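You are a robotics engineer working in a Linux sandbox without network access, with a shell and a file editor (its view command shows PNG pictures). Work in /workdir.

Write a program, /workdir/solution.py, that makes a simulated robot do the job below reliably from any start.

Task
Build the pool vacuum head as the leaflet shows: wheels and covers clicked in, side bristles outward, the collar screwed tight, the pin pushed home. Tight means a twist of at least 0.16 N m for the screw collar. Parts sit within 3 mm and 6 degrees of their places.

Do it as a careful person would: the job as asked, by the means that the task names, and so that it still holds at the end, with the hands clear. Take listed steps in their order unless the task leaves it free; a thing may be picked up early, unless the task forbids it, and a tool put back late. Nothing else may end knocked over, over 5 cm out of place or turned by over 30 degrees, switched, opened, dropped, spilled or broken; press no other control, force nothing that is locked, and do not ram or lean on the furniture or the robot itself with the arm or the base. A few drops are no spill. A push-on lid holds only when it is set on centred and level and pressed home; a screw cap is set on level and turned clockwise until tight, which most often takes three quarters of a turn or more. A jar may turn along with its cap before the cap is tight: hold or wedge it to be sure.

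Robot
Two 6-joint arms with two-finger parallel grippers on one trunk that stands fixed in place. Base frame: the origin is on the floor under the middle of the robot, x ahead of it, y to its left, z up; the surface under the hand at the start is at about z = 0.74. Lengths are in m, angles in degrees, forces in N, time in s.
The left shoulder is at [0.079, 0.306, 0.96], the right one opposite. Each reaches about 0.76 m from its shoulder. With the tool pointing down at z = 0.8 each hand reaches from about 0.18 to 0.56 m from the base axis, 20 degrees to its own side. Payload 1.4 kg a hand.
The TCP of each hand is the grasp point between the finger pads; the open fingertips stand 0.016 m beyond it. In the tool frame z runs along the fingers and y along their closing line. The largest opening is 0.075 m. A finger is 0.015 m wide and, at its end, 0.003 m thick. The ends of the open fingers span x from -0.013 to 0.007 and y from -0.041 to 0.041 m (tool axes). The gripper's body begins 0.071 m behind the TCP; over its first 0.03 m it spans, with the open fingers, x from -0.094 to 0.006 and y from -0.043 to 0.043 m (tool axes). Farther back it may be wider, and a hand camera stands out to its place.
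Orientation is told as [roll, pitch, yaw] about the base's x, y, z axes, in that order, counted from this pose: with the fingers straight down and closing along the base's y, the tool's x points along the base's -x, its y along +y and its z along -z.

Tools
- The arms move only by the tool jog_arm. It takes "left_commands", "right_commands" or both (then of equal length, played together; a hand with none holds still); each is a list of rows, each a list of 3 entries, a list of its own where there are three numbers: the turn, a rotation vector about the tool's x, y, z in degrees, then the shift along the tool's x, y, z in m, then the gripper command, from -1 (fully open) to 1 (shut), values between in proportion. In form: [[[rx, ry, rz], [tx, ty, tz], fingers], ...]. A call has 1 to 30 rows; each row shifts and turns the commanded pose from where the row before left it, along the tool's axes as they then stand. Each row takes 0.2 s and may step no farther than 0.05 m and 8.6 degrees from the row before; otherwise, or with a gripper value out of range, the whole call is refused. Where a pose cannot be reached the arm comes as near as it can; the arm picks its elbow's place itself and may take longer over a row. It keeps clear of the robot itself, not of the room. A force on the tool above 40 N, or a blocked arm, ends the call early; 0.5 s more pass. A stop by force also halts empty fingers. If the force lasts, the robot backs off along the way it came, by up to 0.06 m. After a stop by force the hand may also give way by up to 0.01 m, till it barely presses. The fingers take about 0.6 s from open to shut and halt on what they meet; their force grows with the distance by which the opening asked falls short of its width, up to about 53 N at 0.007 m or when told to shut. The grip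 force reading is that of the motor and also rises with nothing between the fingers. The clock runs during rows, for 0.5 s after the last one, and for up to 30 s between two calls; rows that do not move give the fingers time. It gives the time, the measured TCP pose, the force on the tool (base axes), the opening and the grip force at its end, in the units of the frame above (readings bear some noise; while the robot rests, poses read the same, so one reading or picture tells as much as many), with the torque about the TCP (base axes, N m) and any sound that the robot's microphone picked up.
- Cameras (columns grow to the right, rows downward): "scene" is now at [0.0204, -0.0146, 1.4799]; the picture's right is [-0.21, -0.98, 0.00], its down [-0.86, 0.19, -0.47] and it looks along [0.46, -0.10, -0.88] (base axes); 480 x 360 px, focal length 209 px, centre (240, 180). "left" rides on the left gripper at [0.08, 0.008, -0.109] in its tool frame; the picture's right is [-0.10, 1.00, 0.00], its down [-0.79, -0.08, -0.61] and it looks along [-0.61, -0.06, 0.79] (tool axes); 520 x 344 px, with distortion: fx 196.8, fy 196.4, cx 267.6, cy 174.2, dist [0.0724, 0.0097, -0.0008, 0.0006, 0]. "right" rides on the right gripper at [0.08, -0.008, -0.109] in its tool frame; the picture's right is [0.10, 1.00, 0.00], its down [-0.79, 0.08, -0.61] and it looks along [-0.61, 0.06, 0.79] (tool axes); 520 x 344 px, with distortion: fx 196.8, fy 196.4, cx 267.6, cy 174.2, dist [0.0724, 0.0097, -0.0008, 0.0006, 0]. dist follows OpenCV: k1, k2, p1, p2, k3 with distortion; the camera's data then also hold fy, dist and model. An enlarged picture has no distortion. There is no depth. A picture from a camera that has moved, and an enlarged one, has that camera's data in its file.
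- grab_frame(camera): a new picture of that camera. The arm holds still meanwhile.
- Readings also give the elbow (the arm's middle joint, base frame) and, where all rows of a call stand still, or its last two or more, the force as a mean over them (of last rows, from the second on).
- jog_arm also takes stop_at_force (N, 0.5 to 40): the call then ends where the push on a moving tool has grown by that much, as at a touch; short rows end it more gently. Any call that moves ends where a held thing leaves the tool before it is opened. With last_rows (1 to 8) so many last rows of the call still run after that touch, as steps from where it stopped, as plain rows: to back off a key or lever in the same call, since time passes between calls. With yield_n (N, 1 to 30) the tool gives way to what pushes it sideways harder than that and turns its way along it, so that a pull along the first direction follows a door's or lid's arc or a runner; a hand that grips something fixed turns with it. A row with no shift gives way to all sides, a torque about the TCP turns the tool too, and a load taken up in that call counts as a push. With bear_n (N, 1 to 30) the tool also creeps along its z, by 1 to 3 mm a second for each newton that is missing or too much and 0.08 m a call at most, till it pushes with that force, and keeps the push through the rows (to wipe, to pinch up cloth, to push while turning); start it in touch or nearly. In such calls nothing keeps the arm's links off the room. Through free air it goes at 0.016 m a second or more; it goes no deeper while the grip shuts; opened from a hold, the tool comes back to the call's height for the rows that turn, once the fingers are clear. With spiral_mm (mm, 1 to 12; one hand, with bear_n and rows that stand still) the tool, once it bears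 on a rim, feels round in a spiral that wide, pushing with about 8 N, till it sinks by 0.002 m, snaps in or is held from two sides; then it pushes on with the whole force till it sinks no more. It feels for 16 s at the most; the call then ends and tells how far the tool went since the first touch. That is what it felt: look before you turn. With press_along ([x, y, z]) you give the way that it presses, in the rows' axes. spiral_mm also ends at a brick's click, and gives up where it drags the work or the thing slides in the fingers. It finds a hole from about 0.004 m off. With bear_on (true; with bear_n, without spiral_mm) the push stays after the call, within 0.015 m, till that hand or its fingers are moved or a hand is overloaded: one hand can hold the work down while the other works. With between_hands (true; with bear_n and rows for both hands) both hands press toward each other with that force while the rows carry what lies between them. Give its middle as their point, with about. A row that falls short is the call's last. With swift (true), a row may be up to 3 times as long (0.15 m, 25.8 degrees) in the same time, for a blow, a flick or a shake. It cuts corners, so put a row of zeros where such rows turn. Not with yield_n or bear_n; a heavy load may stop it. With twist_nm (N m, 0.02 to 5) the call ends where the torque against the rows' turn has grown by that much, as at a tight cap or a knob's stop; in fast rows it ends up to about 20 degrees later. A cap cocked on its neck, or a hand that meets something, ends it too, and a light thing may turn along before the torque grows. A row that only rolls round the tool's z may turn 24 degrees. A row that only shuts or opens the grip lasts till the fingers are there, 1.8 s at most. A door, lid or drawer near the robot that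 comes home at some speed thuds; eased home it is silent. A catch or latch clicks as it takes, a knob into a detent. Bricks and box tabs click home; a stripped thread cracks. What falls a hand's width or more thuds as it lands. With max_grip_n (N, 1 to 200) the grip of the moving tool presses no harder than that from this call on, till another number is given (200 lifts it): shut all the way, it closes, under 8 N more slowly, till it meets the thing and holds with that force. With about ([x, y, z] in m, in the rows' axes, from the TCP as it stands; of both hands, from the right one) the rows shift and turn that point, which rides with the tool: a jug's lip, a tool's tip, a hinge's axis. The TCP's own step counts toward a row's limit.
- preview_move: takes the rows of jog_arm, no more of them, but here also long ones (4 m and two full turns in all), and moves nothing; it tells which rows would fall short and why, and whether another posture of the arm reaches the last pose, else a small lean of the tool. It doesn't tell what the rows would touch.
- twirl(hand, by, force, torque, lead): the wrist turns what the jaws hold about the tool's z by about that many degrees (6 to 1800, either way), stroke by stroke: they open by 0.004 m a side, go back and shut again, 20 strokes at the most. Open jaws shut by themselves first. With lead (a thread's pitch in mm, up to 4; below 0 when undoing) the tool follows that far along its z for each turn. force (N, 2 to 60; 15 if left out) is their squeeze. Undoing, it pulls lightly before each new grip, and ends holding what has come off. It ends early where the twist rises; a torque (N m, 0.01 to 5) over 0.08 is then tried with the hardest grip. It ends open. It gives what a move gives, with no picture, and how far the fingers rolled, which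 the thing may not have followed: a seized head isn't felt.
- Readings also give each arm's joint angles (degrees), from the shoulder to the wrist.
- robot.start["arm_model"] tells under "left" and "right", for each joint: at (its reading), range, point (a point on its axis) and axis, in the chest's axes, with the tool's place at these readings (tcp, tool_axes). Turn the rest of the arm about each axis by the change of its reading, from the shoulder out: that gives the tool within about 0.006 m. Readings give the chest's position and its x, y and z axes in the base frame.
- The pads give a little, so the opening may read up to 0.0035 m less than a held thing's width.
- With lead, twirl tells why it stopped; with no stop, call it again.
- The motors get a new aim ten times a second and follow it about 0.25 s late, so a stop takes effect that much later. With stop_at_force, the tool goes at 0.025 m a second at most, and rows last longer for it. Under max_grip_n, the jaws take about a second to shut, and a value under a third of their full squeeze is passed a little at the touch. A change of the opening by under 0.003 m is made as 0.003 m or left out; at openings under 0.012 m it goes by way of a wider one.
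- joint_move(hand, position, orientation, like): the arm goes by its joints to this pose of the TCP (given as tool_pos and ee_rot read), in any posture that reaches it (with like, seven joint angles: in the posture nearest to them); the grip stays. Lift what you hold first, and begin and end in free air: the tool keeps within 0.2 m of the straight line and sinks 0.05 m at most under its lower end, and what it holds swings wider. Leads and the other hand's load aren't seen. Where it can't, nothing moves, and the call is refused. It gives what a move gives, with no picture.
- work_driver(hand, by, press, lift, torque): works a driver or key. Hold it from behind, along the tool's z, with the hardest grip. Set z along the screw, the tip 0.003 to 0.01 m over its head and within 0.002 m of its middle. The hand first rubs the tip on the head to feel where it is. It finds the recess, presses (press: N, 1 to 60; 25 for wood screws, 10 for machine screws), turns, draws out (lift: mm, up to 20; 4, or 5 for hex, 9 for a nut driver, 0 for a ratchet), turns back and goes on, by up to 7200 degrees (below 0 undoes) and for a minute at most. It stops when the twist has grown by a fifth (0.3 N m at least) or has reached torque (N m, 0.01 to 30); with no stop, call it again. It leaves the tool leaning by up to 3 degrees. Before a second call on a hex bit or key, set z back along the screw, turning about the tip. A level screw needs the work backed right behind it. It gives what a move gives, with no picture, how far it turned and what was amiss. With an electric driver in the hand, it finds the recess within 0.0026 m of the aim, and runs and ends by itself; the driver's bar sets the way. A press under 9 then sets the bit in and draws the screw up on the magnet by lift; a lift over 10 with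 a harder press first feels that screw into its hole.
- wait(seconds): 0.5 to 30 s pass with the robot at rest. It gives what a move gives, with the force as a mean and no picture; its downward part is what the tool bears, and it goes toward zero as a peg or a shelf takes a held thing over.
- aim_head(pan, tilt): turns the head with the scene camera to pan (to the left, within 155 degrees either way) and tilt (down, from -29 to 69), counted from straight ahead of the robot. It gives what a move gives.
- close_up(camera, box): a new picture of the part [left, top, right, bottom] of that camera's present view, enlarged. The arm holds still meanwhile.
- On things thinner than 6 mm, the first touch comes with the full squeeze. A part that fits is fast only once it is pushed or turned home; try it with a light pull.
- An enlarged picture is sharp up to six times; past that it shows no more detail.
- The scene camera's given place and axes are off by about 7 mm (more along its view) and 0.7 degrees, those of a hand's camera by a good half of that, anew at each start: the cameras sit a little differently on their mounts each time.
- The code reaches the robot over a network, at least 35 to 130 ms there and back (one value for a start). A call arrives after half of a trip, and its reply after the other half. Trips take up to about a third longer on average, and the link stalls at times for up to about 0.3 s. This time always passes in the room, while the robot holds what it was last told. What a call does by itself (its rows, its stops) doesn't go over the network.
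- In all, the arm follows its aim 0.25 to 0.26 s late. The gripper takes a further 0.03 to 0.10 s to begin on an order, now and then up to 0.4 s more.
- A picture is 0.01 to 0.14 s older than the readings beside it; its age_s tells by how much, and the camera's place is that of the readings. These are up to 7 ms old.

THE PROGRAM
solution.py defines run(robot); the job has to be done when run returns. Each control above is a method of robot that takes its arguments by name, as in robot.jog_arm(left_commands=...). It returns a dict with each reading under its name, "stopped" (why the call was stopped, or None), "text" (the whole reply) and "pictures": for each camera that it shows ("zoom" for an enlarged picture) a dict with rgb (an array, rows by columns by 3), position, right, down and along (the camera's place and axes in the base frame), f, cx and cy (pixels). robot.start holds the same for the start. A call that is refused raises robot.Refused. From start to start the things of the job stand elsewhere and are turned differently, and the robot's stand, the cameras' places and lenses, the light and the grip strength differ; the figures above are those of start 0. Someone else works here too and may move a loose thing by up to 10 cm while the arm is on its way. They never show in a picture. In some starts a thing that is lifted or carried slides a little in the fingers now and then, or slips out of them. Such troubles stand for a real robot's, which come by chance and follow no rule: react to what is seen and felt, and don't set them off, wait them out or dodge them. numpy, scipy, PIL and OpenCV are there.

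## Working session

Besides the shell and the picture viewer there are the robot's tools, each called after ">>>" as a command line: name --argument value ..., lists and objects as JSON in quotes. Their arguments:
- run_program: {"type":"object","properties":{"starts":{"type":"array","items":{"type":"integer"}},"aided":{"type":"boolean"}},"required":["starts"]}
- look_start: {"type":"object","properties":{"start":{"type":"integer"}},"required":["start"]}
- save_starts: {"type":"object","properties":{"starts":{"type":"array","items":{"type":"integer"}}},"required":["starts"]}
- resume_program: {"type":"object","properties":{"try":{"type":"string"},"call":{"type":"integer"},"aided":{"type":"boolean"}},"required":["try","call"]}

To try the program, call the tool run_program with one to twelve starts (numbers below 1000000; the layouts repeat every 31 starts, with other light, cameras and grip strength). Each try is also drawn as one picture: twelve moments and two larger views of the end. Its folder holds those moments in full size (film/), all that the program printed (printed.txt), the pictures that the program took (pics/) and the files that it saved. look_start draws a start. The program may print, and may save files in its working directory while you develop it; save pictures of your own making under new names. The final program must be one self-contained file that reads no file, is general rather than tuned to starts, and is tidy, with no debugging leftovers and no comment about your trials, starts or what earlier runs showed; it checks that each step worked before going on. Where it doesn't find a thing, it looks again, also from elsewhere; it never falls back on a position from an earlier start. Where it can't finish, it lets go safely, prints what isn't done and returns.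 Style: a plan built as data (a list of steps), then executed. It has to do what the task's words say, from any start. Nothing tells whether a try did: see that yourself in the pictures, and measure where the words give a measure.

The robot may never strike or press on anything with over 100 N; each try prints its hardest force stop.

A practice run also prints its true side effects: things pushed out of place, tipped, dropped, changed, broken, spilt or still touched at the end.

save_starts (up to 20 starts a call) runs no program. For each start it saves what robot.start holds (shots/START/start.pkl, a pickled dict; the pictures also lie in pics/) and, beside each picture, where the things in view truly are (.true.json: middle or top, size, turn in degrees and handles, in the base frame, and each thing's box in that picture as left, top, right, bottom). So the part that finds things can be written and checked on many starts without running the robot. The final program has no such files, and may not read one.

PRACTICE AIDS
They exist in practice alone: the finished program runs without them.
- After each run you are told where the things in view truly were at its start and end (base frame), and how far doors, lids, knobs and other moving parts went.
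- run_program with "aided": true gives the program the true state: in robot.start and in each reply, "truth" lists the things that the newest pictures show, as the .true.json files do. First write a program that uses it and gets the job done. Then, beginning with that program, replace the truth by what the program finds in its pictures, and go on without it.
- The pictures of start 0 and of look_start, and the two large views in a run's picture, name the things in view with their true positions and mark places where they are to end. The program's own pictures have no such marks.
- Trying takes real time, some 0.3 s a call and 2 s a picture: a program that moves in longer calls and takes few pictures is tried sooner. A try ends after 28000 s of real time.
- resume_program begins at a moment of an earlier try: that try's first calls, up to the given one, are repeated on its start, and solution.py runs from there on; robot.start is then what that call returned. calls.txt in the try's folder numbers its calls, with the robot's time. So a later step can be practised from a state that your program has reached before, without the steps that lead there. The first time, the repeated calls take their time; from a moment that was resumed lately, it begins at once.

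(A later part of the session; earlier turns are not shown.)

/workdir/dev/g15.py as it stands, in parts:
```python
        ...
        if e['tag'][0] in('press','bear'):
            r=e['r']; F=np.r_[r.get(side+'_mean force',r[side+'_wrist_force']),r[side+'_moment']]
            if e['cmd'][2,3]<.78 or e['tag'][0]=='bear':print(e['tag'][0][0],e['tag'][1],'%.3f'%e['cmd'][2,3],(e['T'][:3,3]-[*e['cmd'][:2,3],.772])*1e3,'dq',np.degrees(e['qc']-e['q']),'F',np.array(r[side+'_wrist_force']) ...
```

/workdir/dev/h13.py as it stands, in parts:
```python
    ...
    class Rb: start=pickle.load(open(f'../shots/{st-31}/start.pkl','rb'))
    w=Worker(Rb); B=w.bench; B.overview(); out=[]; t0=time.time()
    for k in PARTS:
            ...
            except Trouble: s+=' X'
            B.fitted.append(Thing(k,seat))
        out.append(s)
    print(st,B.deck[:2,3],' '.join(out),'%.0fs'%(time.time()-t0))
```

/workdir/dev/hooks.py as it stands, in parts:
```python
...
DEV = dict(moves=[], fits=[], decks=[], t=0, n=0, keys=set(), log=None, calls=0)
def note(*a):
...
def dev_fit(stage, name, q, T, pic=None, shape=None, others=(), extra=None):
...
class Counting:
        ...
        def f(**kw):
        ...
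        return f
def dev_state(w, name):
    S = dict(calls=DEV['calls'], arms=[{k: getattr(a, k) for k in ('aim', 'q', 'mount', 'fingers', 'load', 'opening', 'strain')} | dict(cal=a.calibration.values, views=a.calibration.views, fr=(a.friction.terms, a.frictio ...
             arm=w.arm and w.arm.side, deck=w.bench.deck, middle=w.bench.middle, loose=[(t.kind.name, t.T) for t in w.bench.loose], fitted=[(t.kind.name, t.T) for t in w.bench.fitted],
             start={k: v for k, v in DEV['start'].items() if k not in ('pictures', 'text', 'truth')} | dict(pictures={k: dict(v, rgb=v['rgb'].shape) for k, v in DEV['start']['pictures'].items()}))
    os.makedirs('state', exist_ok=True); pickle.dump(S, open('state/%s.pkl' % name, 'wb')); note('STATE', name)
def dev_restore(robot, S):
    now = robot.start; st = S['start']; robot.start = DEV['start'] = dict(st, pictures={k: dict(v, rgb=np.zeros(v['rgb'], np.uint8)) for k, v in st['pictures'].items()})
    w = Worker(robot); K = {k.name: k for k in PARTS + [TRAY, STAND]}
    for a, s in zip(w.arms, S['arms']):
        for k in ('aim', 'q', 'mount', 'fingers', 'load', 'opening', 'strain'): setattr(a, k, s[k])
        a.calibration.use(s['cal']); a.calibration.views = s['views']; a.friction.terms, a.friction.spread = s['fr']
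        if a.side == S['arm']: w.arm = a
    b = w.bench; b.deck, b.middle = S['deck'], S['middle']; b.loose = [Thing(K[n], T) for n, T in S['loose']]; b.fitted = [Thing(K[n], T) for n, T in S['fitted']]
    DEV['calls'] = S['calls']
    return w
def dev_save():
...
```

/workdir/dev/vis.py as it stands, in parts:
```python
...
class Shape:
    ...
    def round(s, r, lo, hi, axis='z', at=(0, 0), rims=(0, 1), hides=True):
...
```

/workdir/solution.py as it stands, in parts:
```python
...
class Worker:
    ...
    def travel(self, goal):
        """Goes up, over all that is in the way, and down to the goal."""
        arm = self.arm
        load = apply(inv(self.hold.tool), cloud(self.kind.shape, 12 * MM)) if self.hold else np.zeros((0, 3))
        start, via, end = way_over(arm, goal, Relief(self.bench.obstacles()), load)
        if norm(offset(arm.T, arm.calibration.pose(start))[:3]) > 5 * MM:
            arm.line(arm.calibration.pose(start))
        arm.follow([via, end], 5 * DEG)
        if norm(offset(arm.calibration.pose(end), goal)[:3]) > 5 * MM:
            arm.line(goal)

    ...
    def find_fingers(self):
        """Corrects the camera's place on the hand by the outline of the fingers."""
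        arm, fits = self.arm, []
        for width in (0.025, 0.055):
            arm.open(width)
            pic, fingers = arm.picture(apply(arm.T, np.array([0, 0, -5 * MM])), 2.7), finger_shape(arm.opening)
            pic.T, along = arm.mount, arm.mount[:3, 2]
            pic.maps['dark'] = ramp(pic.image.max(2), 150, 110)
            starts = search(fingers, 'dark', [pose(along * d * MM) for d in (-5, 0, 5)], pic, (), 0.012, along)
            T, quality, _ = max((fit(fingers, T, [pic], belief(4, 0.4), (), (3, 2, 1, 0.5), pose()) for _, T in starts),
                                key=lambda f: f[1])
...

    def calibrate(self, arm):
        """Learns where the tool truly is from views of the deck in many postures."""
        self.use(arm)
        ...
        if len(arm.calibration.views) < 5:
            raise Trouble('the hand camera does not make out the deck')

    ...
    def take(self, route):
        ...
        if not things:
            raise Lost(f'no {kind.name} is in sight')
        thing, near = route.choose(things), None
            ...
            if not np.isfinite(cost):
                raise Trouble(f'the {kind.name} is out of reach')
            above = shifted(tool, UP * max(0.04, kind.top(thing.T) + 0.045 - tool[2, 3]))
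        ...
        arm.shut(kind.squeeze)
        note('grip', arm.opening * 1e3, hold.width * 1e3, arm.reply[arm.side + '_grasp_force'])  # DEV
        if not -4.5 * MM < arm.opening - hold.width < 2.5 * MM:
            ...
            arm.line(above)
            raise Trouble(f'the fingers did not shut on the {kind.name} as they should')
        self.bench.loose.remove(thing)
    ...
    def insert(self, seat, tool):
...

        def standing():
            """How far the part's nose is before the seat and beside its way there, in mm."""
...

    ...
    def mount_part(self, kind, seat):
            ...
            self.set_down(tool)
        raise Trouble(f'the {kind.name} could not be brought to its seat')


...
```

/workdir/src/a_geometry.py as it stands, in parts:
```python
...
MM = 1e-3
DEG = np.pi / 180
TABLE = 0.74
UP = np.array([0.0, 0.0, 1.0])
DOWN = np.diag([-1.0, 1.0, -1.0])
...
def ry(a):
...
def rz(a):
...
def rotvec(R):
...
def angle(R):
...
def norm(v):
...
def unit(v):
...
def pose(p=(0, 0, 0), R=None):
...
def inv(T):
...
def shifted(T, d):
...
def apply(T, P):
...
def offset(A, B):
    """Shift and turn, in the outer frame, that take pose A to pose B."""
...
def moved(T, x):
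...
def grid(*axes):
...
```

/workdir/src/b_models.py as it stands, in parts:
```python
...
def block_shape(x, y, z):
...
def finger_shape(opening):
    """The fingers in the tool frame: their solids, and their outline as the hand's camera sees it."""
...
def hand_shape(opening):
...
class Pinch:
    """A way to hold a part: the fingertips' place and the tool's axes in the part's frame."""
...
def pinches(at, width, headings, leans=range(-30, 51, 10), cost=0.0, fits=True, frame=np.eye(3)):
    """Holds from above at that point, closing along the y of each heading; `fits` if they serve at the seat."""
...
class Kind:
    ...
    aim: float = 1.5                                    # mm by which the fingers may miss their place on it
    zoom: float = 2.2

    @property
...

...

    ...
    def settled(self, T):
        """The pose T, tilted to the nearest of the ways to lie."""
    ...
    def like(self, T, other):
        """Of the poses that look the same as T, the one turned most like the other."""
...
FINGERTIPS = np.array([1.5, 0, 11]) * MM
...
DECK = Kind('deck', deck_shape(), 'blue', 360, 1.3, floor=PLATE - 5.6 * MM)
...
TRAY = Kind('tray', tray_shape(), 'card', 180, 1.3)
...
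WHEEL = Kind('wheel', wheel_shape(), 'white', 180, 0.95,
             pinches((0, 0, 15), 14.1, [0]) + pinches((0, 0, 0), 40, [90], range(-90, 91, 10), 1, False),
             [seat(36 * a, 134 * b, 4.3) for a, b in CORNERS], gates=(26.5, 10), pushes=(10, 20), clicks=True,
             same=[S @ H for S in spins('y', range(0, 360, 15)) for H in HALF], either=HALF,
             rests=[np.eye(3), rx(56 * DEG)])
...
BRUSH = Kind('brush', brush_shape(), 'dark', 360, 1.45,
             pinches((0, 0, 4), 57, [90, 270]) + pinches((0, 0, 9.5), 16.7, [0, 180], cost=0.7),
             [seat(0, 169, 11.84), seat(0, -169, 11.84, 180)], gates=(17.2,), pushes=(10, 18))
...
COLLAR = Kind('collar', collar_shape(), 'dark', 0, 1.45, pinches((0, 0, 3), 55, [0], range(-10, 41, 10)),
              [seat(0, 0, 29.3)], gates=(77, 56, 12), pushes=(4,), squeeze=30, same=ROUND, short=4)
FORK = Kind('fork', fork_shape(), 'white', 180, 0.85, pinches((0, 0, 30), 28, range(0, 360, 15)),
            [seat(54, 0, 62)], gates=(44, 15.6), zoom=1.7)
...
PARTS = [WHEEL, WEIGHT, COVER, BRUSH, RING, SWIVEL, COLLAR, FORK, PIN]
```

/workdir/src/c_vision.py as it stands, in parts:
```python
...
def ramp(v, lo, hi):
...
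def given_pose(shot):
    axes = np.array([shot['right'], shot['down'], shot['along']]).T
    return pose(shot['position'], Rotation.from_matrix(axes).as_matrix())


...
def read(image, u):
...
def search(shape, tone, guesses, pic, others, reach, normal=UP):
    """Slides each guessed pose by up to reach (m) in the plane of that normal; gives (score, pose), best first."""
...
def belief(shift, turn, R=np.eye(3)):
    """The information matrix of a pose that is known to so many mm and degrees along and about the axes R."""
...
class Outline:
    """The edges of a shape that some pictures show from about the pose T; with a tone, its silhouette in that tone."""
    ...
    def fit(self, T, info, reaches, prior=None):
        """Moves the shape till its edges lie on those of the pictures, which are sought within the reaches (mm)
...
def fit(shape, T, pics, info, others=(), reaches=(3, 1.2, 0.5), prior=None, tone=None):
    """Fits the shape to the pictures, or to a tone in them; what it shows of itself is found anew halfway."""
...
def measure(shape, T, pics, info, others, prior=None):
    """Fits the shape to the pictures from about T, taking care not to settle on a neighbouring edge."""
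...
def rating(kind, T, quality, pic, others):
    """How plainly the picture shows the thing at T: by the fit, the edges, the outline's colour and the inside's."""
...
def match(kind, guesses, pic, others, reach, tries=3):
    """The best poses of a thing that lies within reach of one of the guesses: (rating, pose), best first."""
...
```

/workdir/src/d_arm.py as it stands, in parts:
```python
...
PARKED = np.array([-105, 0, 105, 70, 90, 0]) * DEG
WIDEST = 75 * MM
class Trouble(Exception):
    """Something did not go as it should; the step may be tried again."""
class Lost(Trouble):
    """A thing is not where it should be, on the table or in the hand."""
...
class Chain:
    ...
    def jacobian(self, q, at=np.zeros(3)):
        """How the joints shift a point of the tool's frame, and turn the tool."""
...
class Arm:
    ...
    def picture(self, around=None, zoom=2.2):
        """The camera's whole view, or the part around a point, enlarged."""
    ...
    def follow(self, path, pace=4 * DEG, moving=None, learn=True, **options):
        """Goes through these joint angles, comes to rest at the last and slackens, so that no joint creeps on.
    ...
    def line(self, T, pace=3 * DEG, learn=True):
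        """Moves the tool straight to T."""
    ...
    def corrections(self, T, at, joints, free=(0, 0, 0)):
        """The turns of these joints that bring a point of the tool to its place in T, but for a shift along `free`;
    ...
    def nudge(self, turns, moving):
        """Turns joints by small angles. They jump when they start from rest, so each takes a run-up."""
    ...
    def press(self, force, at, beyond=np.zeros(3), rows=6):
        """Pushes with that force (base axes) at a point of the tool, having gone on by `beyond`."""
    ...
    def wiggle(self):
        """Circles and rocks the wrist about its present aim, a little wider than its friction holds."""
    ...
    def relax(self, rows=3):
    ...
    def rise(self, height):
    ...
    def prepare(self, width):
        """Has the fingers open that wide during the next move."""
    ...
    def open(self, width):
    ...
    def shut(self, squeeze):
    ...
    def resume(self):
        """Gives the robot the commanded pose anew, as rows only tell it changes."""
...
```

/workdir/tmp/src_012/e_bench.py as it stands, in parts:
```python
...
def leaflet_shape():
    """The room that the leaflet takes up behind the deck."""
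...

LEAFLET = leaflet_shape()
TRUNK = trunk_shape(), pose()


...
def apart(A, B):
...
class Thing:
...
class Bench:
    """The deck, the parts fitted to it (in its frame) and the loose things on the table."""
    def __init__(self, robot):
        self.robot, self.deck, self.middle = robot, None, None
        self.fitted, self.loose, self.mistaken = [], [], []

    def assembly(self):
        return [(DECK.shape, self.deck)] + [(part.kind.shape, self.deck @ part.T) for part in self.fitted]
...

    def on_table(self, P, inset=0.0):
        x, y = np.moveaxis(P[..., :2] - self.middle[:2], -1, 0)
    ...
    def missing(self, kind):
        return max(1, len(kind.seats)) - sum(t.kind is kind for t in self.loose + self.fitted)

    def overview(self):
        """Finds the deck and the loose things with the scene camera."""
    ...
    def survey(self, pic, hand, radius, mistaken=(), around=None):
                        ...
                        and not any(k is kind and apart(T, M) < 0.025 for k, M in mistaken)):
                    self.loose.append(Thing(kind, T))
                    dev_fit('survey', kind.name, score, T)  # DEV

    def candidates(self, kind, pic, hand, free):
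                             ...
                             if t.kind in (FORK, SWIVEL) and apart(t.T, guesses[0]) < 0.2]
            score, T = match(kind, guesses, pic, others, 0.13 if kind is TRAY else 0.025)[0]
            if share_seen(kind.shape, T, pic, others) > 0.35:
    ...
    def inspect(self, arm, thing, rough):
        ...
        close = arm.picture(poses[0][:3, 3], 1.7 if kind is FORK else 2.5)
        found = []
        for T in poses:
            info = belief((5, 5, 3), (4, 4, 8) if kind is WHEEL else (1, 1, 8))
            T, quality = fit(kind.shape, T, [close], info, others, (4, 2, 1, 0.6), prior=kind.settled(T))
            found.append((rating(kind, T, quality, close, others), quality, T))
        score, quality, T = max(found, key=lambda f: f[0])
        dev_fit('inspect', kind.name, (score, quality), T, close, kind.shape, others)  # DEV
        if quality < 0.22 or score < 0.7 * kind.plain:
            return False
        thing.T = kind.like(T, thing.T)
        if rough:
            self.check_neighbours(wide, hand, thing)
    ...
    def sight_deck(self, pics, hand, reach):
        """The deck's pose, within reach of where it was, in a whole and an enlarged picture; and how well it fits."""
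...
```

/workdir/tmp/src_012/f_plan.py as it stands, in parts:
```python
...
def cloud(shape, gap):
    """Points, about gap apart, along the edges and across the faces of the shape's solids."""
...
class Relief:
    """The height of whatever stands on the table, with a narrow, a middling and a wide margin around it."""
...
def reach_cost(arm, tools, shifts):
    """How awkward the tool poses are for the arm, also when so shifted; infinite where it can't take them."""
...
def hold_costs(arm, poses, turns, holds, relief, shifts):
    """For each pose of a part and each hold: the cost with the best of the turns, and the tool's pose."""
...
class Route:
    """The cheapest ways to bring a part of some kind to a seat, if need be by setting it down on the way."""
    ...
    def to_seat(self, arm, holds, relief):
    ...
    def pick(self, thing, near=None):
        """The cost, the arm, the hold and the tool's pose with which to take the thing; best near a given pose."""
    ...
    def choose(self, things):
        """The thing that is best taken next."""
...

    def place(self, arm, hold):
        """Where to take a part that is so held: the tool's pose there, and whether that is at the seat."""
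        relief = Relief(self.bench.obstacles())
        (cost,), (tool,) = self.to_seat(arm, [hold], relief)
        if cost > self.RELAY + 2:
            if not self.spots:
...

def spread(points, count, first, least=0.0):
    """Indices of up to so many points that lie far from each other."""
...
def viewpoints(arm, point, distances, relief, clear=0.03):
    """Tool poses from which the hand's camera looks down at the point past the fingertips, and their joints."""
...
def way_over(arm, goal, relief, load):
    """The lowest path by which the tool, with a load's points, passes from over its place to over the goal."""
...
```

View /workdir/tmp/m.png

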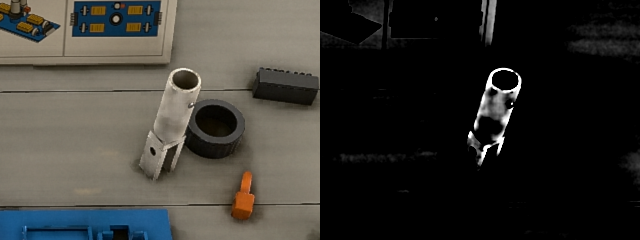

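```bash
cd /workdir; python - <<'E'
p='src/e_bench.py'; s=open(p).read()
s=s.replace("score, T = match(kind, guesses, pic, others, 0.13 if kind is TRAY else 0.025)[0]","score, T = match(kind, guesses, pic, others, {TRAY: 0.13, FORK: 0.04}.get(kind, 0.025))[0]")
s=s.replace('''LEAFLET = leaflet_shape()
''','''LEAFLET = leaflet_shape()
UNSEEN = block_shape(300, 700, 124)                     # the room in which the tallest part may stand
''')
s=s.replace("self.fitted, self.loose, self.mistaken = [], [], []","self.fitted, self.loose, self.mistaken, self.carried = [], [], [], None")
old=s[s.index("    def assembly(self"):s.index("    def on_table(self")]
new='''    def assembly(self, without=None):
        return [(DECK.shape, self.deck)] + [(t.kind.shape, self.deck @ t.T) for t in self.fitted if t is not without]

    def solids(self, without=None, near=None):
        things = [(t.kind.shape, t.T) for t in self.loose if t is not without]
        return [(s, T) for s, T in self.assembly(without) + things
                if near is None or apart(T, near) < (0.3 if s in (DECK.shape, TRAY.shape) else 0.15)]

    def obstacles(self, without=None):
        return self.solids(without) + [(LEAFLET, pose(self.middle)), TRUNK]

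    def airspace(self):
        """The obstacles, and all the room that the fork may take up if it has not been found."""
        return self.obstacles() + [(UNSEEN, pose(self.middle + [0.1, 0, 0]))] * self.missing(FORK)

    def top(self):
        return max(apply(T, np.vstack(shape.corners))[:, 2].max() for shape, T in self.assembly())

''' 
s=s.replace(old,new)
s=s.replace("return max(1, len(kind.seats)) - sum(t.kind is kind for t in self.loose + self.fitted)","return max(1, len(kind.seats)) - sum(t.kind is kind for t in self.loose + self.fitted) - (self.carried is kind)")
s=s.replace("                    self.loose.append(Thing(kind, T))\n","                    self.loose.append(Thing(kind, kind.like(T, self.deck)))\n")
s=s.replace('''            T, quality = fit(kind.shape, T, [close], info, others, (4, 2, 1, 0.6), prior=kind.settled(T))
            found.append((rating(kind, T, quality, close, others), quality, T))
        score, quality, T = max(found, key=lambda f: f[0])
''','''            T, quality = fit(kind.shape, T, [close], info, others, (4, 2, 1, 0.6), kind.settled(T))
            found.append((rating(kind, T, quality, close, others), T))
        T = max(found, key=lambda f: f[0])[1]
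        T, quality = measure(kind.shape, T, [close], info, others, kind.settled(T))
        score = rating(kind, T, quality, close, others)
''')
s=s.replace("            info = belief((5, 5, 3), (4, 4, 8) if kind is WHEEL else (1, 1, 8))\n","")
s=s.replace("        found = []\n        for T in poses:","        info, found = belief((5, 5, 3), (4, 4, 8) if kind is WHEEL else (1, 1, 8)), []\n        for T in poses:")
s=s.replace("        thing.T = kind.like(T, thing.T)\n","        thing.T = kind.like(T, self.deck if kind is FORK and rough else thing.T)\n")
open(p,'w').write(s)

p='src/f_plan.py'; s=open(p).read()
s=s.replace('''    def place(self, arm, hold):
        """Where to take a part that is so held: the tool's pose there, and whether that is at the seat."""
        relief = Relief(self.bench.obstacles())
        (cost,), (tool,) = self.to_seat(arm, [hold], relief)
        if cost > self.RELAY + 2:''','''    def place(self, arm, hold, afresh=False):
        """Where to take a part that is so held: the tool's pose there, and whether that is at the seat."""
        relief = Relief(self.bench.obstacles())
        (cost,), (tool,) = self.to_seat(arm, [hold], relief)
        cost += 100 * afresh
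        if cost > self.RELAY + 2:''')
s=s.replace('''def spread(points''','''def best_hold(arms, busy, poses, holds, relief, span=1):
    """The arm, and its tool's poses, with which to hold a part through `span` successive ones of these poses."""
    options = []
    for arm in arms:
        cost, tools = hold_costs(arm, poses, [np.eye(3)], holds, relief, (0 * UP, 0.025 * UP))
        for i, j in np.ndindex(len(poses) - span + 1, len(holds)):
            options.append((cost[i:i + span, j].max() + 0.7 * (arm is not busy), arm, tools[i:i + span, j]))
    cost, arm, tools = min(options, key=lambda o: o[0])
    note('best hold', '%.1f' % cost, arm.side, arm.calibration.joints(tools[0]) / DEG, arm.calibration.joints(tools[-1]) / DEG)  # DEV
    if not np.isfinite(cost):
        raise Trouble('neither hand gets at it')
    return arm, tools


def spread(points''')
open(p,'w').write(s)
E
cat > src/g_job.py <<'E'


# ---------------------------------------------------------------- the work

class Worker:
    """Moves one arm at a time, and knows what it holds."""

    def __init__(self, robot):
        self.robot, self.bench = robot, Bench(robot)
        self.arms = [Arm(robot, 'left'), Arm(robot, 'right')]
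        self.arm, self.kind, self.hold, self.clarity = None, None, None, 0.0

    # -- getting about

    def hand(self):
        """The hand and what it holds, as they hide things from its camera."""
        return [(hand_shape(self.arm.opening), self.arm.T)] + ([(self.kind.shape, self.held())] if self.hold else [])

    def held(self):
        return self.arm.T @ inv(self.hold.tool)

    def carry(self, kind, hold=None):
        self.kind, self.hold, self.clarity = kind, hold, 0.0
        self.bench.carried, self.arm.load = kind, kind.weight if kind else 0.0

    def travel(self, goal):
        """Goes up, over all that is in the way, and down to the goal."""
        arm = self.arm
        load = apply(inv(self.hold.tool), cloud(self.kind.shape, 12 * MM)) if self.hold else np.zeros((0, 3))
        start, via, end = way_over(arm, goal, Relief(self.bench.airspace()), load)
        if norm(offset(arm.T, arm.calibration.pose(start))[:3]) > 5 * MM:
            arm.line(arm.calibration.pose(start))
        arm.follow([via, end], 5 * DEG)
        if norm(offset(arm.calibration.pose(end), goal)[:3]) > 5 * MM:
            arm.line(goal)

    def park(self):
        if self.arm:
            self.travel(self.arm.calibration.pose(PARKED))

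    def use(self, arm):
        if arm is not self.arm:
            self.park()
            self.arm = arm
        arm.resume()

    def trim(self, T, tolerance, tries=5):
        """Brings the fingertips to their place in T by small turns of the shoulder and the wrist."""
        for _ in range(tries):
            turns, misses = self.arm.corrections(T, FINGERTIPS, [1, 3, 4, 5])
            note('trim', misses * 1e3)  # DEV
            if misses.max() < tolerance:
                return
            self.arm.nudge(turns, misses > 0.7 * tolerance)

    # -- getting ready

    def clear_view(self):
        for arm in self.arms:
            arm.resume()
            raised = arm.calibration.joints(shifted(arm.T, UP * max(0, 1.0 - arm.T[2, 3])))
            arm.follow([raised, np.r_[-60 * DEG, PARKED[1:]], PARKED], 6 * DEG)

    def survey(self):
        self.park()
        self.bench.overview()

    def find_fingers(self):
        """Corrects the camera's place on the hand by the outline of the fingers."""
        arm, fits = self.arm, []
        for width in (0.025, 0.055):
            arm.open(width)
            pic, fingers = arm.picture(apply(arm.T, np.array([0, 0, -5 * MM])), 2.7), finger_shape(arm.opening)
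            pic.T, along = arm.mount, arm.mount[:3, 2]
            pic.maps['dark'] = ramp(pic.image.max(2), 84, 43)
            starts = search(fingers, 'dark', [pose(along * d * MM) for d in (-5, 0, 5)], pic, (), 0.012, along)
            T, quality = max((fit(fingers, T, [pic], belief(4, 0.4), (), (3, 2, 1, 0.5), pose()) for _, T in starts),
                             key=lambda f: f[1])
            dev_fit('fingers', arm.side, quality, T, pic, fingers, ())  # DEV
            if quality > 0.5:
                fits.append(offset(pose(), T))
        arm.open(WIDEST)
        if fits:
            arm.mount = inv(moved(pose(), np.mean(fits, 0))) @ arm.mount
        return bool(fits)

    def calibrate(self, arm):
        """Learns where the tool truly is from views of the deck in many postures."""
        self.use(arm)
        relief, deck = Relief(self.bench.airspace()), self.bench.deck
        side = np.sign(arm.chain.root[1])
        points = [apply(deck, np.array([0, y * side, 0])) for y in (0.11, 0.02, -0.06)]
        fingers_found, tried = False, []
        for _ in range(16):
            close = len(arm.calibration.views) >= 3
            distances = np.array((0.22, 0.27) if close else (0.27, 0.33)) + 0.08 * self.bench.missing(FORK)
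            found = [viewpoints(arm, p, distances, relief, 0.03 if close else 0.06) for p in points]
            tools, q = (np.concatenate(x) for x in zip(*found))
            gaps = [np.linalg.norm((q - other) * [1.5, 1.5, 1, 1, 1.5, 0.5], axis=1) for other in tried]
            best = np.min(gaps, 0).argmax() if tried else reach_cost(arm, tools, [0 * UP]).argmin()
            tried.append(q[best])
            self.travel(tools[best])
            fingers_found = fingers_found or self.find_fingers()
            pics = [arm.picture(), arm.picture(apply(arm.T, np.array([0.01, 0, 0.09])), 1.8)]
            T, quality = self.bench.sight_deck(pics, self.hand(), 0.025 if close else 0.055)
            note('calib', '%.2f' % quality, offset(arm.T, deck @ inv(T) @ arm.T) / np.repeat([MM, DEG], 3))  # DEV
            if fingers_found and quality > 0.38:
                arm.calibration.learn(arm.q, arm.strain, deck @ inv(T) @ arm.T)
            if len(arm.calibration.views) >= 10:
                return
        if len(arm.calibration.views) < 5:
            raise Trouble('the hand camera does not make out the deck')

    # -- looking for parts

    def unseen(self):
        return [kind for kind in PARTS if self.bench.missing(kind) > 0]

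    def look_around(self, point):
        self.bench.survey(self.arm.picture(), self.hand(), 0.17, around=pose(point))

    def sweep(self):
        """Looks over the table with the hands' cameras till all parts are found, first behind the tall things."""
        bench = self.bench
        eye = np.array(self.robot.start['pictures']['scene']['position'])
        shadows = [t.T[:3, 3] + 0.07 * unit((t.T[:3, 3] - eye) * [1, 1, 0]) for t in bench.loose if t.kind is FORK]
        places = [bench.middle + [x, y, 0] for x, y in (
            (0.17, -0.2), (0.17, -0.42), (-0.08, -0.48), (-0.08, -0.26), (0.17, 0.0),
            (0.17, 0.2), (0.17, 0.42), (-0.08, 0.48), (-0.08, 0.26), (-0.12, 0.0))]
        for point in shadows + places:
            if not self.unseen():
                return
            point, relief, options = np.r_[point[:2], TABLE], Relief(bench.airspace()), []
            for arm in self.arms[:] if not self.hold else [self.arm]:
                tools = viewpoints(arm, point, (0.28, 0.34), relief)[0]
                slant = 1 + unit([-0.42, 0, 0.9]) @ tools[:, 2, :3].T
                options += zip(slant * 8 + reach_cost(arm, tools, [0 * UP]) / 2 + (arm is not self.arm), [arm] * 999, tools)
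            if options:
                _, arm, tool = min(options, key=lambda o: o[0])
                self.use(arm)
                self.travel(tool)
                self.look_around(point)
                note('sweep', point, [k.name for k in self.unseen()])  # DEV

    # -- taking a part

    def take(self, route):
        kind, bench = route.kind, self.bench
        things = [t for t in bench.loose if t.kind is kind]
        if not things:
            raise Lost(f'no {kind.name} is in sight')
        thing, near = route.choose(things), None
        for _ in range(4):
            cost, arm, hold, tool = route.pick(thing, near)
            if not np.isfinite(cost):
                raise Trouble(f'the {kind.name} is out of reach')
            above = shifted(tool, UP * max(0.04, kind.top(thing.T) + 0.045 - tool[2, 3]))
            if near and arm is near[0] and apart(tool, near[1]) < 0.03 and angle(tool[:3, :3].T @ near[1][:3, :3]) < 0.35:
                break
            self.use(arm)
            arm.prepare(WIDEST)
            self.travel(above)
            self.inspect(thing, True)
            near = arm, tool
        note('take', kind.name, arm.side, '%.1f' % cost, 'at', thing.T[:3, 3] * 1e3, 'w', hold.width, 'q', arm.calibration.joints(tool) / DEG)  # DEV
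        grasp = inv(thing.T) @ tool
        arm.prepare(hold.width + 18 * MM)
        arm.line(shifted(tool, UP * (above[2, 3] - tool[2, 3] - 0.02)))
        self.inspect(thing)
        arm.line(thing.T @ grasp)
        self.inspect(thing)
        self.trim(thing.T @ grasp, kind.aim * MM)
        arm.shut(kind.squeeze)
        note('grip', arm.opening * 1e3, hold.width * 1e3, arm.reply[arm.side + '_grasp_force'])  # DEV
        if not -4.5 * MM < arm.opening - hold.width < 2.5 * MM:
            arm.open(hold.width + 18 * MM)
            raise Trouble(f'the fingers did not shut on the {kind.name} as they should')
        bench.loose.remove(thing)
        twin = min((thing.T @ pose(R=S) for S in kind.same), key=lambda T: angle((inv(T @ hold.tool) @ tool)[:3, :3]))
        grasp = inv(twin) @ arm.T
        self.carry(kind, replace(hold, tool=grasp @ pose([0, apply(inv(grasp) @ hold.tool, FINGERTIPS)[1], 0])))
        arm.line(shifted(arm.T, UP * 0.025))
        self.sight_held()

    def inspect(self, thing, rough=False):
        if not self.bench.inspect(self.arm, thing, rough):
            self.bench.loose.remove(thing)
            self.bench.mistaken.append((thing.kind, thing.T))
            raise Lost(f'the {thing.kind.name} is not where it was')

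    def check_grip(self):
        if self.hold and self.arm.opening < self.hold.width - 6 * MM:
            name = self.kind.name
            self.carry(None)
            raise Lost(f'the {name} has slipped out of the fingers')

    def sight_held(self, pic=None, others=()):
        """Measures how the part sits in the fingers, and looks farther if it seems to have slid."""
        self.check_grip()
        kind, arm, T = self.kind, self.arm, self.held()
        pic = pic or arm.picture(T[:3, 3], kind.zoom)
        others, info = self.hand()[:1] + list(others), belief((2, 1, 2), (1.5, 4, 1.5), arm.T[:3, :3])
        best = measure(kind.shape, T, [pic], info, others)
        if best[1] < max(0.3, 0.8 * self.clarity):
            tips = arm.T @ pose(FINGERTIPS)
            for turn in (0, -7, 7, -15, 15, -25, 25):
                starts = [tips @ pose([x, 0, z], ry(turn * DEG)) @ inv(tips) @ T
                          for x, z in grid([0, -5, 5], [0, -5, 5, 10]) * MM]
                start = Outline(kind.shape, starts[0], [pic], others).best(starts, info, 2.5, 1)[0]
                found = fit(kind.shape, start, [pic], info, others, (1.5, 0.6))
                best = found if found[1] > best[1] + 0.06 else best
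        dev_fit('held', kind.name, best[1], best[0], pic, kind.shape, others)  # DEV
        d = offset(inv(arm.T) @ T, inv(arm.T) @ best[0]) / np.repeat([MM, DEG], 3)  # DEV
        if abs(d).max() > 1 or not self.clarity or best[1] < 0.8 * self.clarity: note('held', '%.2f' % best[1], d, 'w %.1f' % (arm.opening * 1e3))  # DEV
        self.hold, self.clarity = replace(self.hold, tool=inv(best[0]) @ arm.T), best[1]

    def let_go(self):
        arm, width = self.arm, self.hold.width
        self.carry(None)
        arm.relax()
        arm.open(width + 14 * MM)
        arm.rise(0.04)

    def set_down(self, tool):
        arm, kind = self.arm, self.kind
        part = tool @ inv(self.hold.tool)
        self.travel(shifted(tool, UP * 0.018))
        self.sight_held()
        arm.line(shifted(part @ self.hold.tool, -UP * 2 * MM), learn=False)
        self.bench.loose.append(Thing(kind, kind.settled(self.held())))
        self.let_go()

    # -- at the deck

    def sight_seat(self, reach=6 * MM):
        """Measures the deck, and the held part, in the same pictures; gives the enlarged one."""
        self.check_grip()
        arm, bench = self.arm, self.bench
        close = (self.held()[:3, 3], self.kind.zoom) if self.hold else (apply(arm.T, np.array([0, 0, 0.03])), 1.9)
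        pics = [arm.picture(), arm.picture(*close)]
        T, quality = bench.sight_deck(pics, self.hand(), reach)
        if quality < 0.36:
            T, quality = max((T, quality), bench.sight_deck(pics, self.hand(), 0.055), key=lambda f: f[1])
        d = offset(bench.deck, T) / np.repeat([MM, DEG], 3)  # DEV
        if abs(d).max() > 2.5 or quality < 0.4: note('deck', '%.2f' % quality, d)  # DEV
        if quality < 0.28:
            raise Lost('the deck is not where it was')
        bench.deck = T
        if self.hold:
            self.sight_held(pics[1], bench.assembly())
        return pics[1]

    def reach_on_deck(self, arm, tool, width, above=0.03):
        """Takes the empty hand down to a pose in the deck's frame."""
        self.use(arm)
        arm.prepare(width)
        self.travel(shifted(self.bench.deck @ tool, UP * above))
        self.sight_seat(12 * MM)
        arm.line(shifted(self.bench.deck @ tool, UP * 0.012))
        self.sight_seat()
        self.trim(shifted(self.bench.deck @ tool, UP * 0.012), 1.5 * MM)
        arm.line(self.bench.deck @ tool)
        self.sight_seat()

    def misfit(self, part):
        """How a fitted part differs from its place, in mm and degrees along and about the deck's axes."""
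        kind, bench, pic = part.kind, self.bench, self.sight_seat(12 * MM)
        T, others = bench.deck @ part.T, self.hand() + bench.assembly(part)
        guided = measure(kind.shape, T, [pic], belief(0.4 + 3 * abs(np.array(kind.inward)), 3, bench.deck[:3, :3]), others)
        free = measure(kind.shape, T, [pic], belief(6, 6), others)
        T, quality = free if free[1] > guided[1] + 0.12 else guided
        miss = offset(part.T, inv(bench.deck) @ T) / np.repeat([MM, DEG], 3)
        dev_fit('seated', kind.name, quality, T, pic, kind.shape, others, bench.deck @ part.T)  # DEV
        note('SEATED', kind.name, '%.2f %.2f' % (guided[1], free[1]), miss, offset(part.T, inv(bench.deck) @ free[0])[:3] / MM, self.arm.sounds)  # DEV
        return miss if quality > 0.25 else np.full(6, 99.0)

    def tamp(self, part):
        """Presses a part home with the fingertips, harder and harder till it clicks."""
        kind, bench, tip = part.kind, self.bench, np.array([7, 0, 16]) * MM
        top = [0, 0, kind.top(part.T) - part.T[2, 3] + 3 * MM]
        holds = [Pinch(pose(top, rz(h * DEG) @ ry(-a * DEG) @ DOWN) @ pose(-tip), 12 * MM, 0, True)
                 for h in (90, 270) for a in (5, 15, 25, 35)]
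        arm, (tool,) = best_hold(self.arms, self.arm, [bench.deck @ pose(part.T[:3, 3])], holds, Relief(bench.obstacles()))
        tool = inv(bench.deck) @ tool
        self.reach_on_deck(arm, shifted(tool, UP * 4 * MM), 12 * MM)
        self.trim(bench.deck @ shifted(tool, UP * 4 * MM), 1.2 * MM)
        arm.line(bench.deck @ shifted(tool, -UP * 6 * MM), learn=False)
        with suppress(Halted):
            for force in (15, 24, 31, 38, 46)[:5 if kind.clicks else 2]:
                if 'snap' not in arm.sounds:
                    arm.press(-UP * force, tip)
                    note('tamp', force, np.array(arm.reply[arm.side + '_wrist_force']), (apply(inv(bench.deck) @ arm.T, tip) - apply(tool, tip)) / MM)  # DEV
        arm.relax()
        arm.rise(0.04)

    def heard(self, sound):
        return any(sound in arm.sounds for arm in self.arms)

    def hush(self):
        for arm in self.arms:
            arm.sounds = ''


class Seating:
    """Brings the held part into its seat. Distances before the seat are in mm."""
    SEARCH = np.array([(0, 0), (1, 0), (-1, 0), (0, 1), (0, -1), (2, 0), (-2, 0), (1, 1), (-1, -1), (0, 0)]) * 1.1 * MM

    def __init__(self, worker, seat, tool):
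        self.worker, self.arm, self.kind, self.bench = worker, worker.arm, worker.kind, worker.bench
        self.inward, self.aside = np.array(self.kind.inward, float), np.zeros(3)
        self.seated = pose(seat[:3, 3], (inv(self.bench.deck) @ tool @ inv(worker.hold.tool))[:3, :3])
        self.nose = self.inward @ self.seated[:3, :3] * self.kind.nose * MM
        self.upright = self.inward[2] < 0

    def goal(self, before):
        return self.bench.deck @ shifted(self.seated, self.aside - self.inward * before * MM) @ self.worker.hold.tool

    def way(self):
        return self.bench.deck[:3, :3] @ self.inward

    def tip(self):
        return apply(inv(self.worker.hold.tool), self.nose)

    def look(self):
        """How far the part's nose is before the seat, and how far beside its way there."""
        self.worker.sight_seat()
        miss = (apply(inv(self.bench.deck) @ self.worker.held(), self.nose) - apply(self.seated, self.nose)) / MM
        note('standing', miss, rotvec((inv(self.bench.deck) @ self.worker.held() @ inv(self.seated))[:3, :3]) / DEG)  # DEV
        return -miss @ self.inward, norm(miss - self.inward * (miss @ self.inward))

    def approach(self):
        """Sights the seat from over the whole assembly, then goes to where a stroke leads into the first gate."""
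        kind, gate = self.kind, self.kind.gates[0]
        hover = self.goal(gate + 8)
        bottom = apply(hover @ inv(self.worker.hold.tool), np.vstack(kind.shape.corners))[:, 2].min()
        self.worker.travel(shifted(hover, UP * max(0.008, self.bench.top() + 0.012 - bottom)))
        self.worker.sight_seat(12 * MM)
        if self.upright:
            q = self.arm.calibration.joints(self.goal(gate - 1))
            q[1] += 9 * MM / self.arm.chain.jacobian(q, self.tip())[2, 1]
            self.arm.line(self.arm.calibration.pose(q))
        else:
            self.arm.line(self.goal(gate + 8))

    def line_up(self):
        """Turns the wrist till the next stroke leads into the gate."""
        joints = [1] * self.upright + [3, 4] + [5] * bool(self.kind.period)
        for _ in range(8):
            self.look()
            turns, misses = self.arm.corrections(self.goal(self.kind.gates[0] - 1), self.tip(), joints,
                                                 self.way() * (not self.upright))
            note('align', misses[3:] * 1e3)  # DEV
            if misses[3:].max() < self.kind.slack * MM:
                return
            self.arm.nudge(turns, (misses > 0.75 * self.kind.slack * MM) & (np.arange(6) > 2))

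    def stroke(self, before):
        """Goes in or out; up and down by the shoulder alone, which keeps the line best."""
        if self.upright:
            shoulder = np.arange(6) == 1
            turn = self.arm.corrections(self.goal(before), self.tip(), [1, 3, 4])[0]
            self.arm.follow(self.arm.q + shoulder * turn, moving=shoulder, learn=False)
        else:
            self.arm.line(self.goal(before), learn=False)

    def enter(self):
        """Gets the nose through the first gate. Where it stands on the rim, that tells how the camera misjudged
        its distance, which the next try makes up for."""
        gate = self.kind.gates[0]
        for search_step in self.SEARCH:
            self.line_up()
            self.stroke(gate - 9)
            before, beside = self.look()
            if before < gate - 2.5 and beside < 4:
                self.aside = np.zeros(3)
                return
            ray = unit((self.worker.held() - self.arm.T @ self.arm.mount)[:3, 3]) @ self.bench.deck[:3, :3]
            slant = ray / (ray @ self.inward) - self.inward
            farther = np.clip(before - gate - np.clip(before - gate, -1.5, 0.3), -3, 3)
            self.aside = search_step @ [unit(slant), np.cross(unit(slant), self.inward)] - slant * farther * MM
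            note('BLOCKED', '%.1f' % (before - gate), self.aside * 1e3)  # DEV
            self.stroke(gate + 10)
        raise Trouble(f'the {self.kind.name} does not go in')

    def advance(self):
        """Takes the part on from gate to gate, and wiggles it where it catches. Gives what is left to go."""
        for stop in [gate - 6 for gate in self.kind.gates[1:]] + [self.kind.short]:
            for _ in range(4):
                self.arm.line(self.goal(stop), learn=False)
                before = self.look()[0]
                if before < stop + 4:
                    break
                note('WIGGLE')  # DEV
                self.arm.press(self.way() * 3, self.tip(), self.way() * 4 * MM, 3)
                self.arm.wiggle()
            else:
                raise Trouble(f'the {self.kind.name} is stuck on its way in')
        return before - stop

    def run(self):
        self.approach()
        self.enter()
        left = self.advance()
        for force in self.kind.pushes:
            if not (self.kind.clicks and self.worker.heard('snap')):
                self.arm.press(self.way() * force, self.tip(), self.way() * max(0, left) * MM)
                note('press', force, np.array(self.arm.reply[self.arm.side + '_wrist_force']))  # DEV
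            left = 0
        part = Thing(self.kind, self.seated)
        self.bench.fitted.append(part)
        self.worker.let_go()
        return part
E
cat > src/h_steps.py <<'E'


# ---------------------------------------------------------------- the steps

class Job(Worker):
    def get_ready(self):
        if self.bench.deck is None:
            self.clear_view()
        self.survey()
        note('missing', [k.name for k in self.unseen()])  # DEV
        for arm in self.arms[::-1]:
            if len(arm.calibration.views) < 5:
                self.calibrate(arm)
        self.sweep()

    def free_seat(self, kind):
        """Of the seats that are still empty, the one farthest from the parts."""
        bench = self.bench
        middle = np.mean([t.T for t in bench.loose if t.kind is kind] or [bench.deck], 0)
        seats = [S for S in kind.seats if not any(t.kind is kind and apart(t.T, S) < 0.01 for t in bench.fitted)]
        return max(seats, key=lambda S: apart(bench.deck @ S, middle))

    def mount(self, kind):
        """Brings one part of that kind to a seat, and makes sure that it sits in it."""
        seat, afresh = self.free_seat(kind), bool(self.hold)
        route = Route(self.bench, self.arms, kind, seat)
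        for _ in range(6):
            if not self.hold:
                self.take(route)
            tool, at_seat = route.place(self.arm, self.hold, afresh)
            note('place', at_seat, tool[:3, 3] * 1e3, 'q', self.arm.calibration.joints(tool) / DEG)  # DEV
            if at_seat:
                self.hush()
                return self.settle(Seating(self, seat, tool).run())
            self.set_down(tool)
            afresh = False
        raise Trouble(f'the {kind.name} could not be brought to its seat')

    def settle(self, part):
        kind = part.kind
        for _ in range(3):
            miss = self.misfit(part)
            high = -miss[:3] @ kind.inward
            if kind.clicks and not self.heard('snap') or kind is BRUSH and high > 2:
                self.tamp(part)
            else:
                return
        raise Trouble(f'the {kind.name} does not go home')

    def screw_collar(self):
        bench, collar = self.bench, self.bench.fitted[-1]
        poses = [bench.deck @ pose(collar.T[:3, 3] + UP * 2 * MM, rz(a * DEG)) for a in range(90, -91, -10)]
        arm, tools = best_hold(self.arms, self.arm, poses, COLLAR.pinches, Relief(bench.obstacles(collar)), 7)
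        tools, width = inv(bench.deck) @ tools, COLLAR.pinches[0].width + 11 * MM
        self.reach_on_deck(arm, tools[0], width)
        for stroke in range(16):
            self.trim(bench.deck @ tools[0], 2 * MM, 3)
            arm.shut(30)
            q0 = arm.T  # DEV
            try:
                arm.follow([arm.calibration.joints(bench.deck @ shifted(T, -UP * 3 * MM)) for T in tools[1:]], 2.5 * DEG,
                           learn=False, twist_nm=0.3)
            except Halted as halt:
                note('halted', halt)  # DEV
            note('stroke', stroke, 'w %.1f' % (arm.opening * 1e3), offset(q0, arm.T) / np.repeat([MM, DEG], 3), np.round(arm.reply[arm.side + '_moment'], 2).tolist(), np.array(arm.reply[arm.side + '_wrist_force']))  # DEV
            rest = angle((inv(bench.deck @ tools[-1]) @ arm.T)[:3, :3])
            arm.relax()
            arm.open(width)
            self.misfit(collar)
            if rest > 10 * DEG:
                break
            arm.follow([arm.calibration.joints(bench.deck @ T) for T in tools[-2::-1]])
        arm.rise(0.04)

    def push_pin(self):
        bench, pin = self.bench, self.bench.fitted[-1]
        out = max(0, -self.misfit(pin)[1])
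        grip = pinches((54, -4.5 - out / 2, 36), 61, [0], [39])[0].tool
        arm = min(self.arms, key=lambda arm: reach_cost(arm, (bench.deck @ grip)[None], [0 * UP])[0] + (arm is not self.arm))
        self.hush()
        self.reach_on_deck(arm, grip, WIDEST, 0.04)
        self.trim(bench.deck @ grip, 1.5 * MM)
        note('squeeze at', offset(grip, inv(bench.deck) @ arm.T) / np.repeat([MM, DEG], 3), np.array(arm.reply[arm.side + '_wrist_force']))  # DEV
        for force in (6, 12, 20, 30, 50):
            arm.shut(force)
            note('squeeze', force, 'w %.1f' % (arm.opening * 1e3), arm.reply[arm.side + '_grasp_force'])  # DEV
        arm.open(WIDEST)
        arm.rise(0.04)
        self.misfit(pin)

    def recover(self, trouble):
        """Gets the hand clear after a step has failed, and finds again what is lost."""
        lost = isinstance(trouble, Lost)
        if self.arm:
            try:
                self.check_grip()
            except Lost:
                lost = True
            if not self.hold:
                self.arm.open(max(self.arm.opening, 0.03))
            self.arm.rise(max(0.01, min(0.06, TABLE + 0.16 - self.arm.T[2, 3])))
        if lost and self.bench.deck is not None:
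            self.survey()
            self.sweep()

    def attempt(self, action, *arguments):
        """Does a step, in several tries if need be; gives what is amiss if none succeeds."""
        trouble = None
        for _ in range(5):
            try:
                if trouble:
                    self.recover(trouble)
                return action(self, *arguments)
            except (Trouble, self.robot.Refused) as error:
                trouble = error
                note('TROUBLE', repr(error))  # DEV
        return trouble


def plan():
    steps = [('find the parts and calibrate the arms', Job.get_ready)]
    for kind in PARTS:
        count = len(kind.seats)
        steps += [(f'fit the {kind.name}' + f' no. {i + 1}' * (count > 1), Job.mount, kind) for i in range(count)]
        steps += [('screw the collar tight', Job.screw_collar)] * (kind is COLLAR)
    return steps + [('push the pin home', Job.push_pin), ('take the hands clear', Job.park)]
E
python - <<'E'
p='/workdir/src/b_models.py'; s=open(p).read()
s=s.replace("    zoom: float = 2.2\n","    slack: float = 0.8                                  # mm by which it may be out of line at the first gate\n    zoom: float = 2.2\n")
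s=s.replace("pushes=(10, 20), clicks=True,\n             same=[S","pushes=(10, 20), clicks=True, slack=1.1,\n             same=[S")
open(p,'w').write(s)
p='/workdir/dev/hooks.py'; s=open(p).read()
s=s.replace("w = Worker(robot); K","w = DEV['w'] = Job(robot); K")
s=s.replace("    DEV['calls'] = S['calls']\n","    DEV['calls'] = S['calls']; w.step = S['step']\n")
s=s.replace("def dev_state(w, name):\n    S = dict(calls=DEV['calls'],","def dev_state(w, name, step):\n    S = dict(calls=DEV['calls'], step=step,")
s+='''def dev_run(robot, first=0, last=99, state=None):
    robot = Counting(robot); DEV['start'] = robot.start
    w = DEV['w'] = dev_restore(robot, state) if state else Job(robot)
    try:
        for i, (name, *step) in enumerate(plan()):
            if i < (state['step'] + 1 if state else first) and (state or i) or i > last: continue
            trouble = w.attempt(*step)
            if trouble: print('FAILED', name, repr(trouble)); break
            dev_state(w, '%02d' % i, i)
    except Exception as e:
        note(traceback.format_exc()); print(repr(e))
    dev_save()
'''
open(p,'w').write(s)
E
cat > dev/main2.py <<'E'
def run(robot):
    dev_run(robot, state=globals().get('STATE'))
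E
cd dev; sed -i 's/w=Worker(Rb)/w=Job(Rb)/' h13.py; python - <<'E'
s=open('h13.py').read()
s=s.replace("            B.fitted.append(Thing(k,seat))\n","""            B.fitted.append(Thing(k,seat))
            if k is COLLAR:
                lib2.note=lambda *a: out.append('screw '+a[1]+a[2][0]+str(a[3].round()))
                try: best_hold(w.arms,None,[B.deck@pose(seat[:3,3]+UP*2*MM,rz(a*DEG)) for a in range(90,-91,-10)],COLLAR.pinches,Relief(B.obstacles(B.fitted[-1])),7)
                except Trouble: pass
                lib2.note=lambda *a: None
""")
open('h13.py','w').write(s)
E
(OMP_NUM_THREADS=1 python h13.py 31 33 34 35 37 38 > ../tmp/o1.txt 2>&1 &  OMP_NUM_THREADS=1 python h13.py 40 41 43 45 47 49 > ../tmp/o2.txt 2>&1; wait); cat ../tmp/o1.txt ../tmp/o2.txt | sed -E 's/ +/ /g' | cut -c1-330
```

```text
31 [ 0.35 -0.14] whe: l4.0* l4.4* l1.5 l7.6* wei: l2.0 l3.6 l0.0 l0.2 cov: r0.8 r2.1 r2.7 r7.8* bru: r0.8 r1.7 rin: l1.7 swi: l1.9 screw 3.0r[ 32. 33. 104. 43. 90. -19.] col: r2.4 for: r0.2 8s
33 [ 0.34 -0.07] whe: l4.5* l3.8 l0.1 l5.7 wei: l0.9 l1.7 l0.2 l0.9 cov: r0.8 r0.8 r1.5 r9.8* bru: r1.0 r0.8 rin: l1.7 swi: r0.0 screw 3.0r[ 40. 40. 93. 47. 90. -10.] col: r2.3 for: r0.2 pin: r6.4* 7s
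34 [0.37 0.05] whe: l0.1 l0.5 l0.0 l1.8 wei: l0.0 l0.9 l2.3 l8.9* cov: r1.7 r2.8 r0.8 r2.5 bru: r4.8* rin: l1.0 swi: l0.5 screw 3.0l[32. 39. 95. 47. 90. 82.] col: l3.4 for: r1.0 pin: r5.5 3s
35 [ 0.44 -0.04] whe: l2.8 l4.7* l1.9 l8.1* wei: r0.7 l1.6 l0.2 l0.0 cov: r1.0 r2.1 r2.9 r8.3* bru: r4.8* r8.3* rin: l2.8 swi: l3.8 screw 3.1r[34. 51. 72. 47. 89. -7.] col: r6.9 for: r1.3 pin: r5.5 7s
37 [0.39 0.1 ] whe: l0.0 l0.1 l0.3 l3.0 wei: l0.0 l0.0 l1.9 l2.0 cov: r4.8* r4.8* r1.1 r8.9* bru: r4.8* r0.8 rin: l1.0 swi: l0.5 screw 3.0l[ 24. 36. 100. 45. 90. 74.] col: l4.2 for: r2.0 pin: r8.5* 5s
38 [ 0.42 -0. ] whe: l1.0 l2.0 l0.1 l4.4 wei: l0.2 l2.0 l0.0 l8.2 cov: r1.0 r2.8 r0.8 r1.7 bru: r4.8* r0.8 rin: l1.7 swi: r1.3 screw 3.1l[40. 53. 67. 50. 92. 9.] col: r3.8 for: r1.0 pin: r4.6 3s
40 [0.37 0.04] whe: l0.2 l0.9 l0.6 l0.6 wei: l0.0 l0.2 l2.1 l2.4 cov: r1.0 r1.8 r0.8 r2.8 bru: l3.8 r3.8 rin: l1.0 swi: r0.2 screw 3.0l[34. 40. 93. 47. 90. 83.] col: r2.6 for: r0.9 pin: r8.8* 4s
41 [ 0.42 -0.14] whe: l4.0* l6.0* l4.0 l10.3* wei: l3.5 r4.2 l0.2 l8.0* cov: r0.8 r3.1 r6.9* linf* bru: r1.5 r8.2* rin: r2.8 swi: r0.4 screw 3.0r[ 26. 45. 84. 51. 90. -24.] col: r3.5 for: r0.7 pin: r6.0* 10s
43 [ 0.38 -0.1 ] whe: l4.0* l5.1* l1.0 l4.7 wei: l1.9 l4.6 l1.8 l9.2* cov: r0.8 r0.8 r1.0 r1.0 bru: r1.0 r2.1 rin: l1.9 swi: r0.4 screw 3.0r[ 34. 42. 88. 49. 90. -16.] col: r2.7 for: r0.4 pin: r6.9* 7s
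45 [ 0.38 -0.1 ] whe: r0.8 l4.0* l0.2 l9.3* wei: l2.0 l4.6 l0.0 l8.2* cov: r0.8 r0.8 r5.0* r9.5* bru: r1.7 r1.7 rin: l2.8 swi: l1.2 screw 3.0r[ 33. 42. 88. 49. 90. -17.] col: r2.4 for: r0.6 pin: r4.5 6s
47 [0.38 0.11] whe: l0.0 l0.2 l0.2 l1.9 wei: l0.0 l0.0 l0.9 l1.9 cov: r4.3 r2.8 r1.0 r3.1 bru: r5.7* r3.7 rin: l1.0 swi: l0.0 screw 3.0l[ 24. 34. 103. 43. 90. 75.] col: l2.6 for: r2.9 pin: X 2s
49 [0.38 0.03] whe: l0.2 l1.0 l0.2 l0.4 wei: l0.0 l0.9 l1.2 l2.0 cov: r1.1 r2.3 r6.0* r12.4* bru: r4.8* r0.8 rin: l1.0 swi: l0.5 screw 3.0l[34. 42. 89. 49. 90. 83.] col: r3.2 for: r0.9 pin: r7.8* 3s
```

```bash
cd /workdir; python tools/build.py dev/main2.py
```

```text
2078 lines
```

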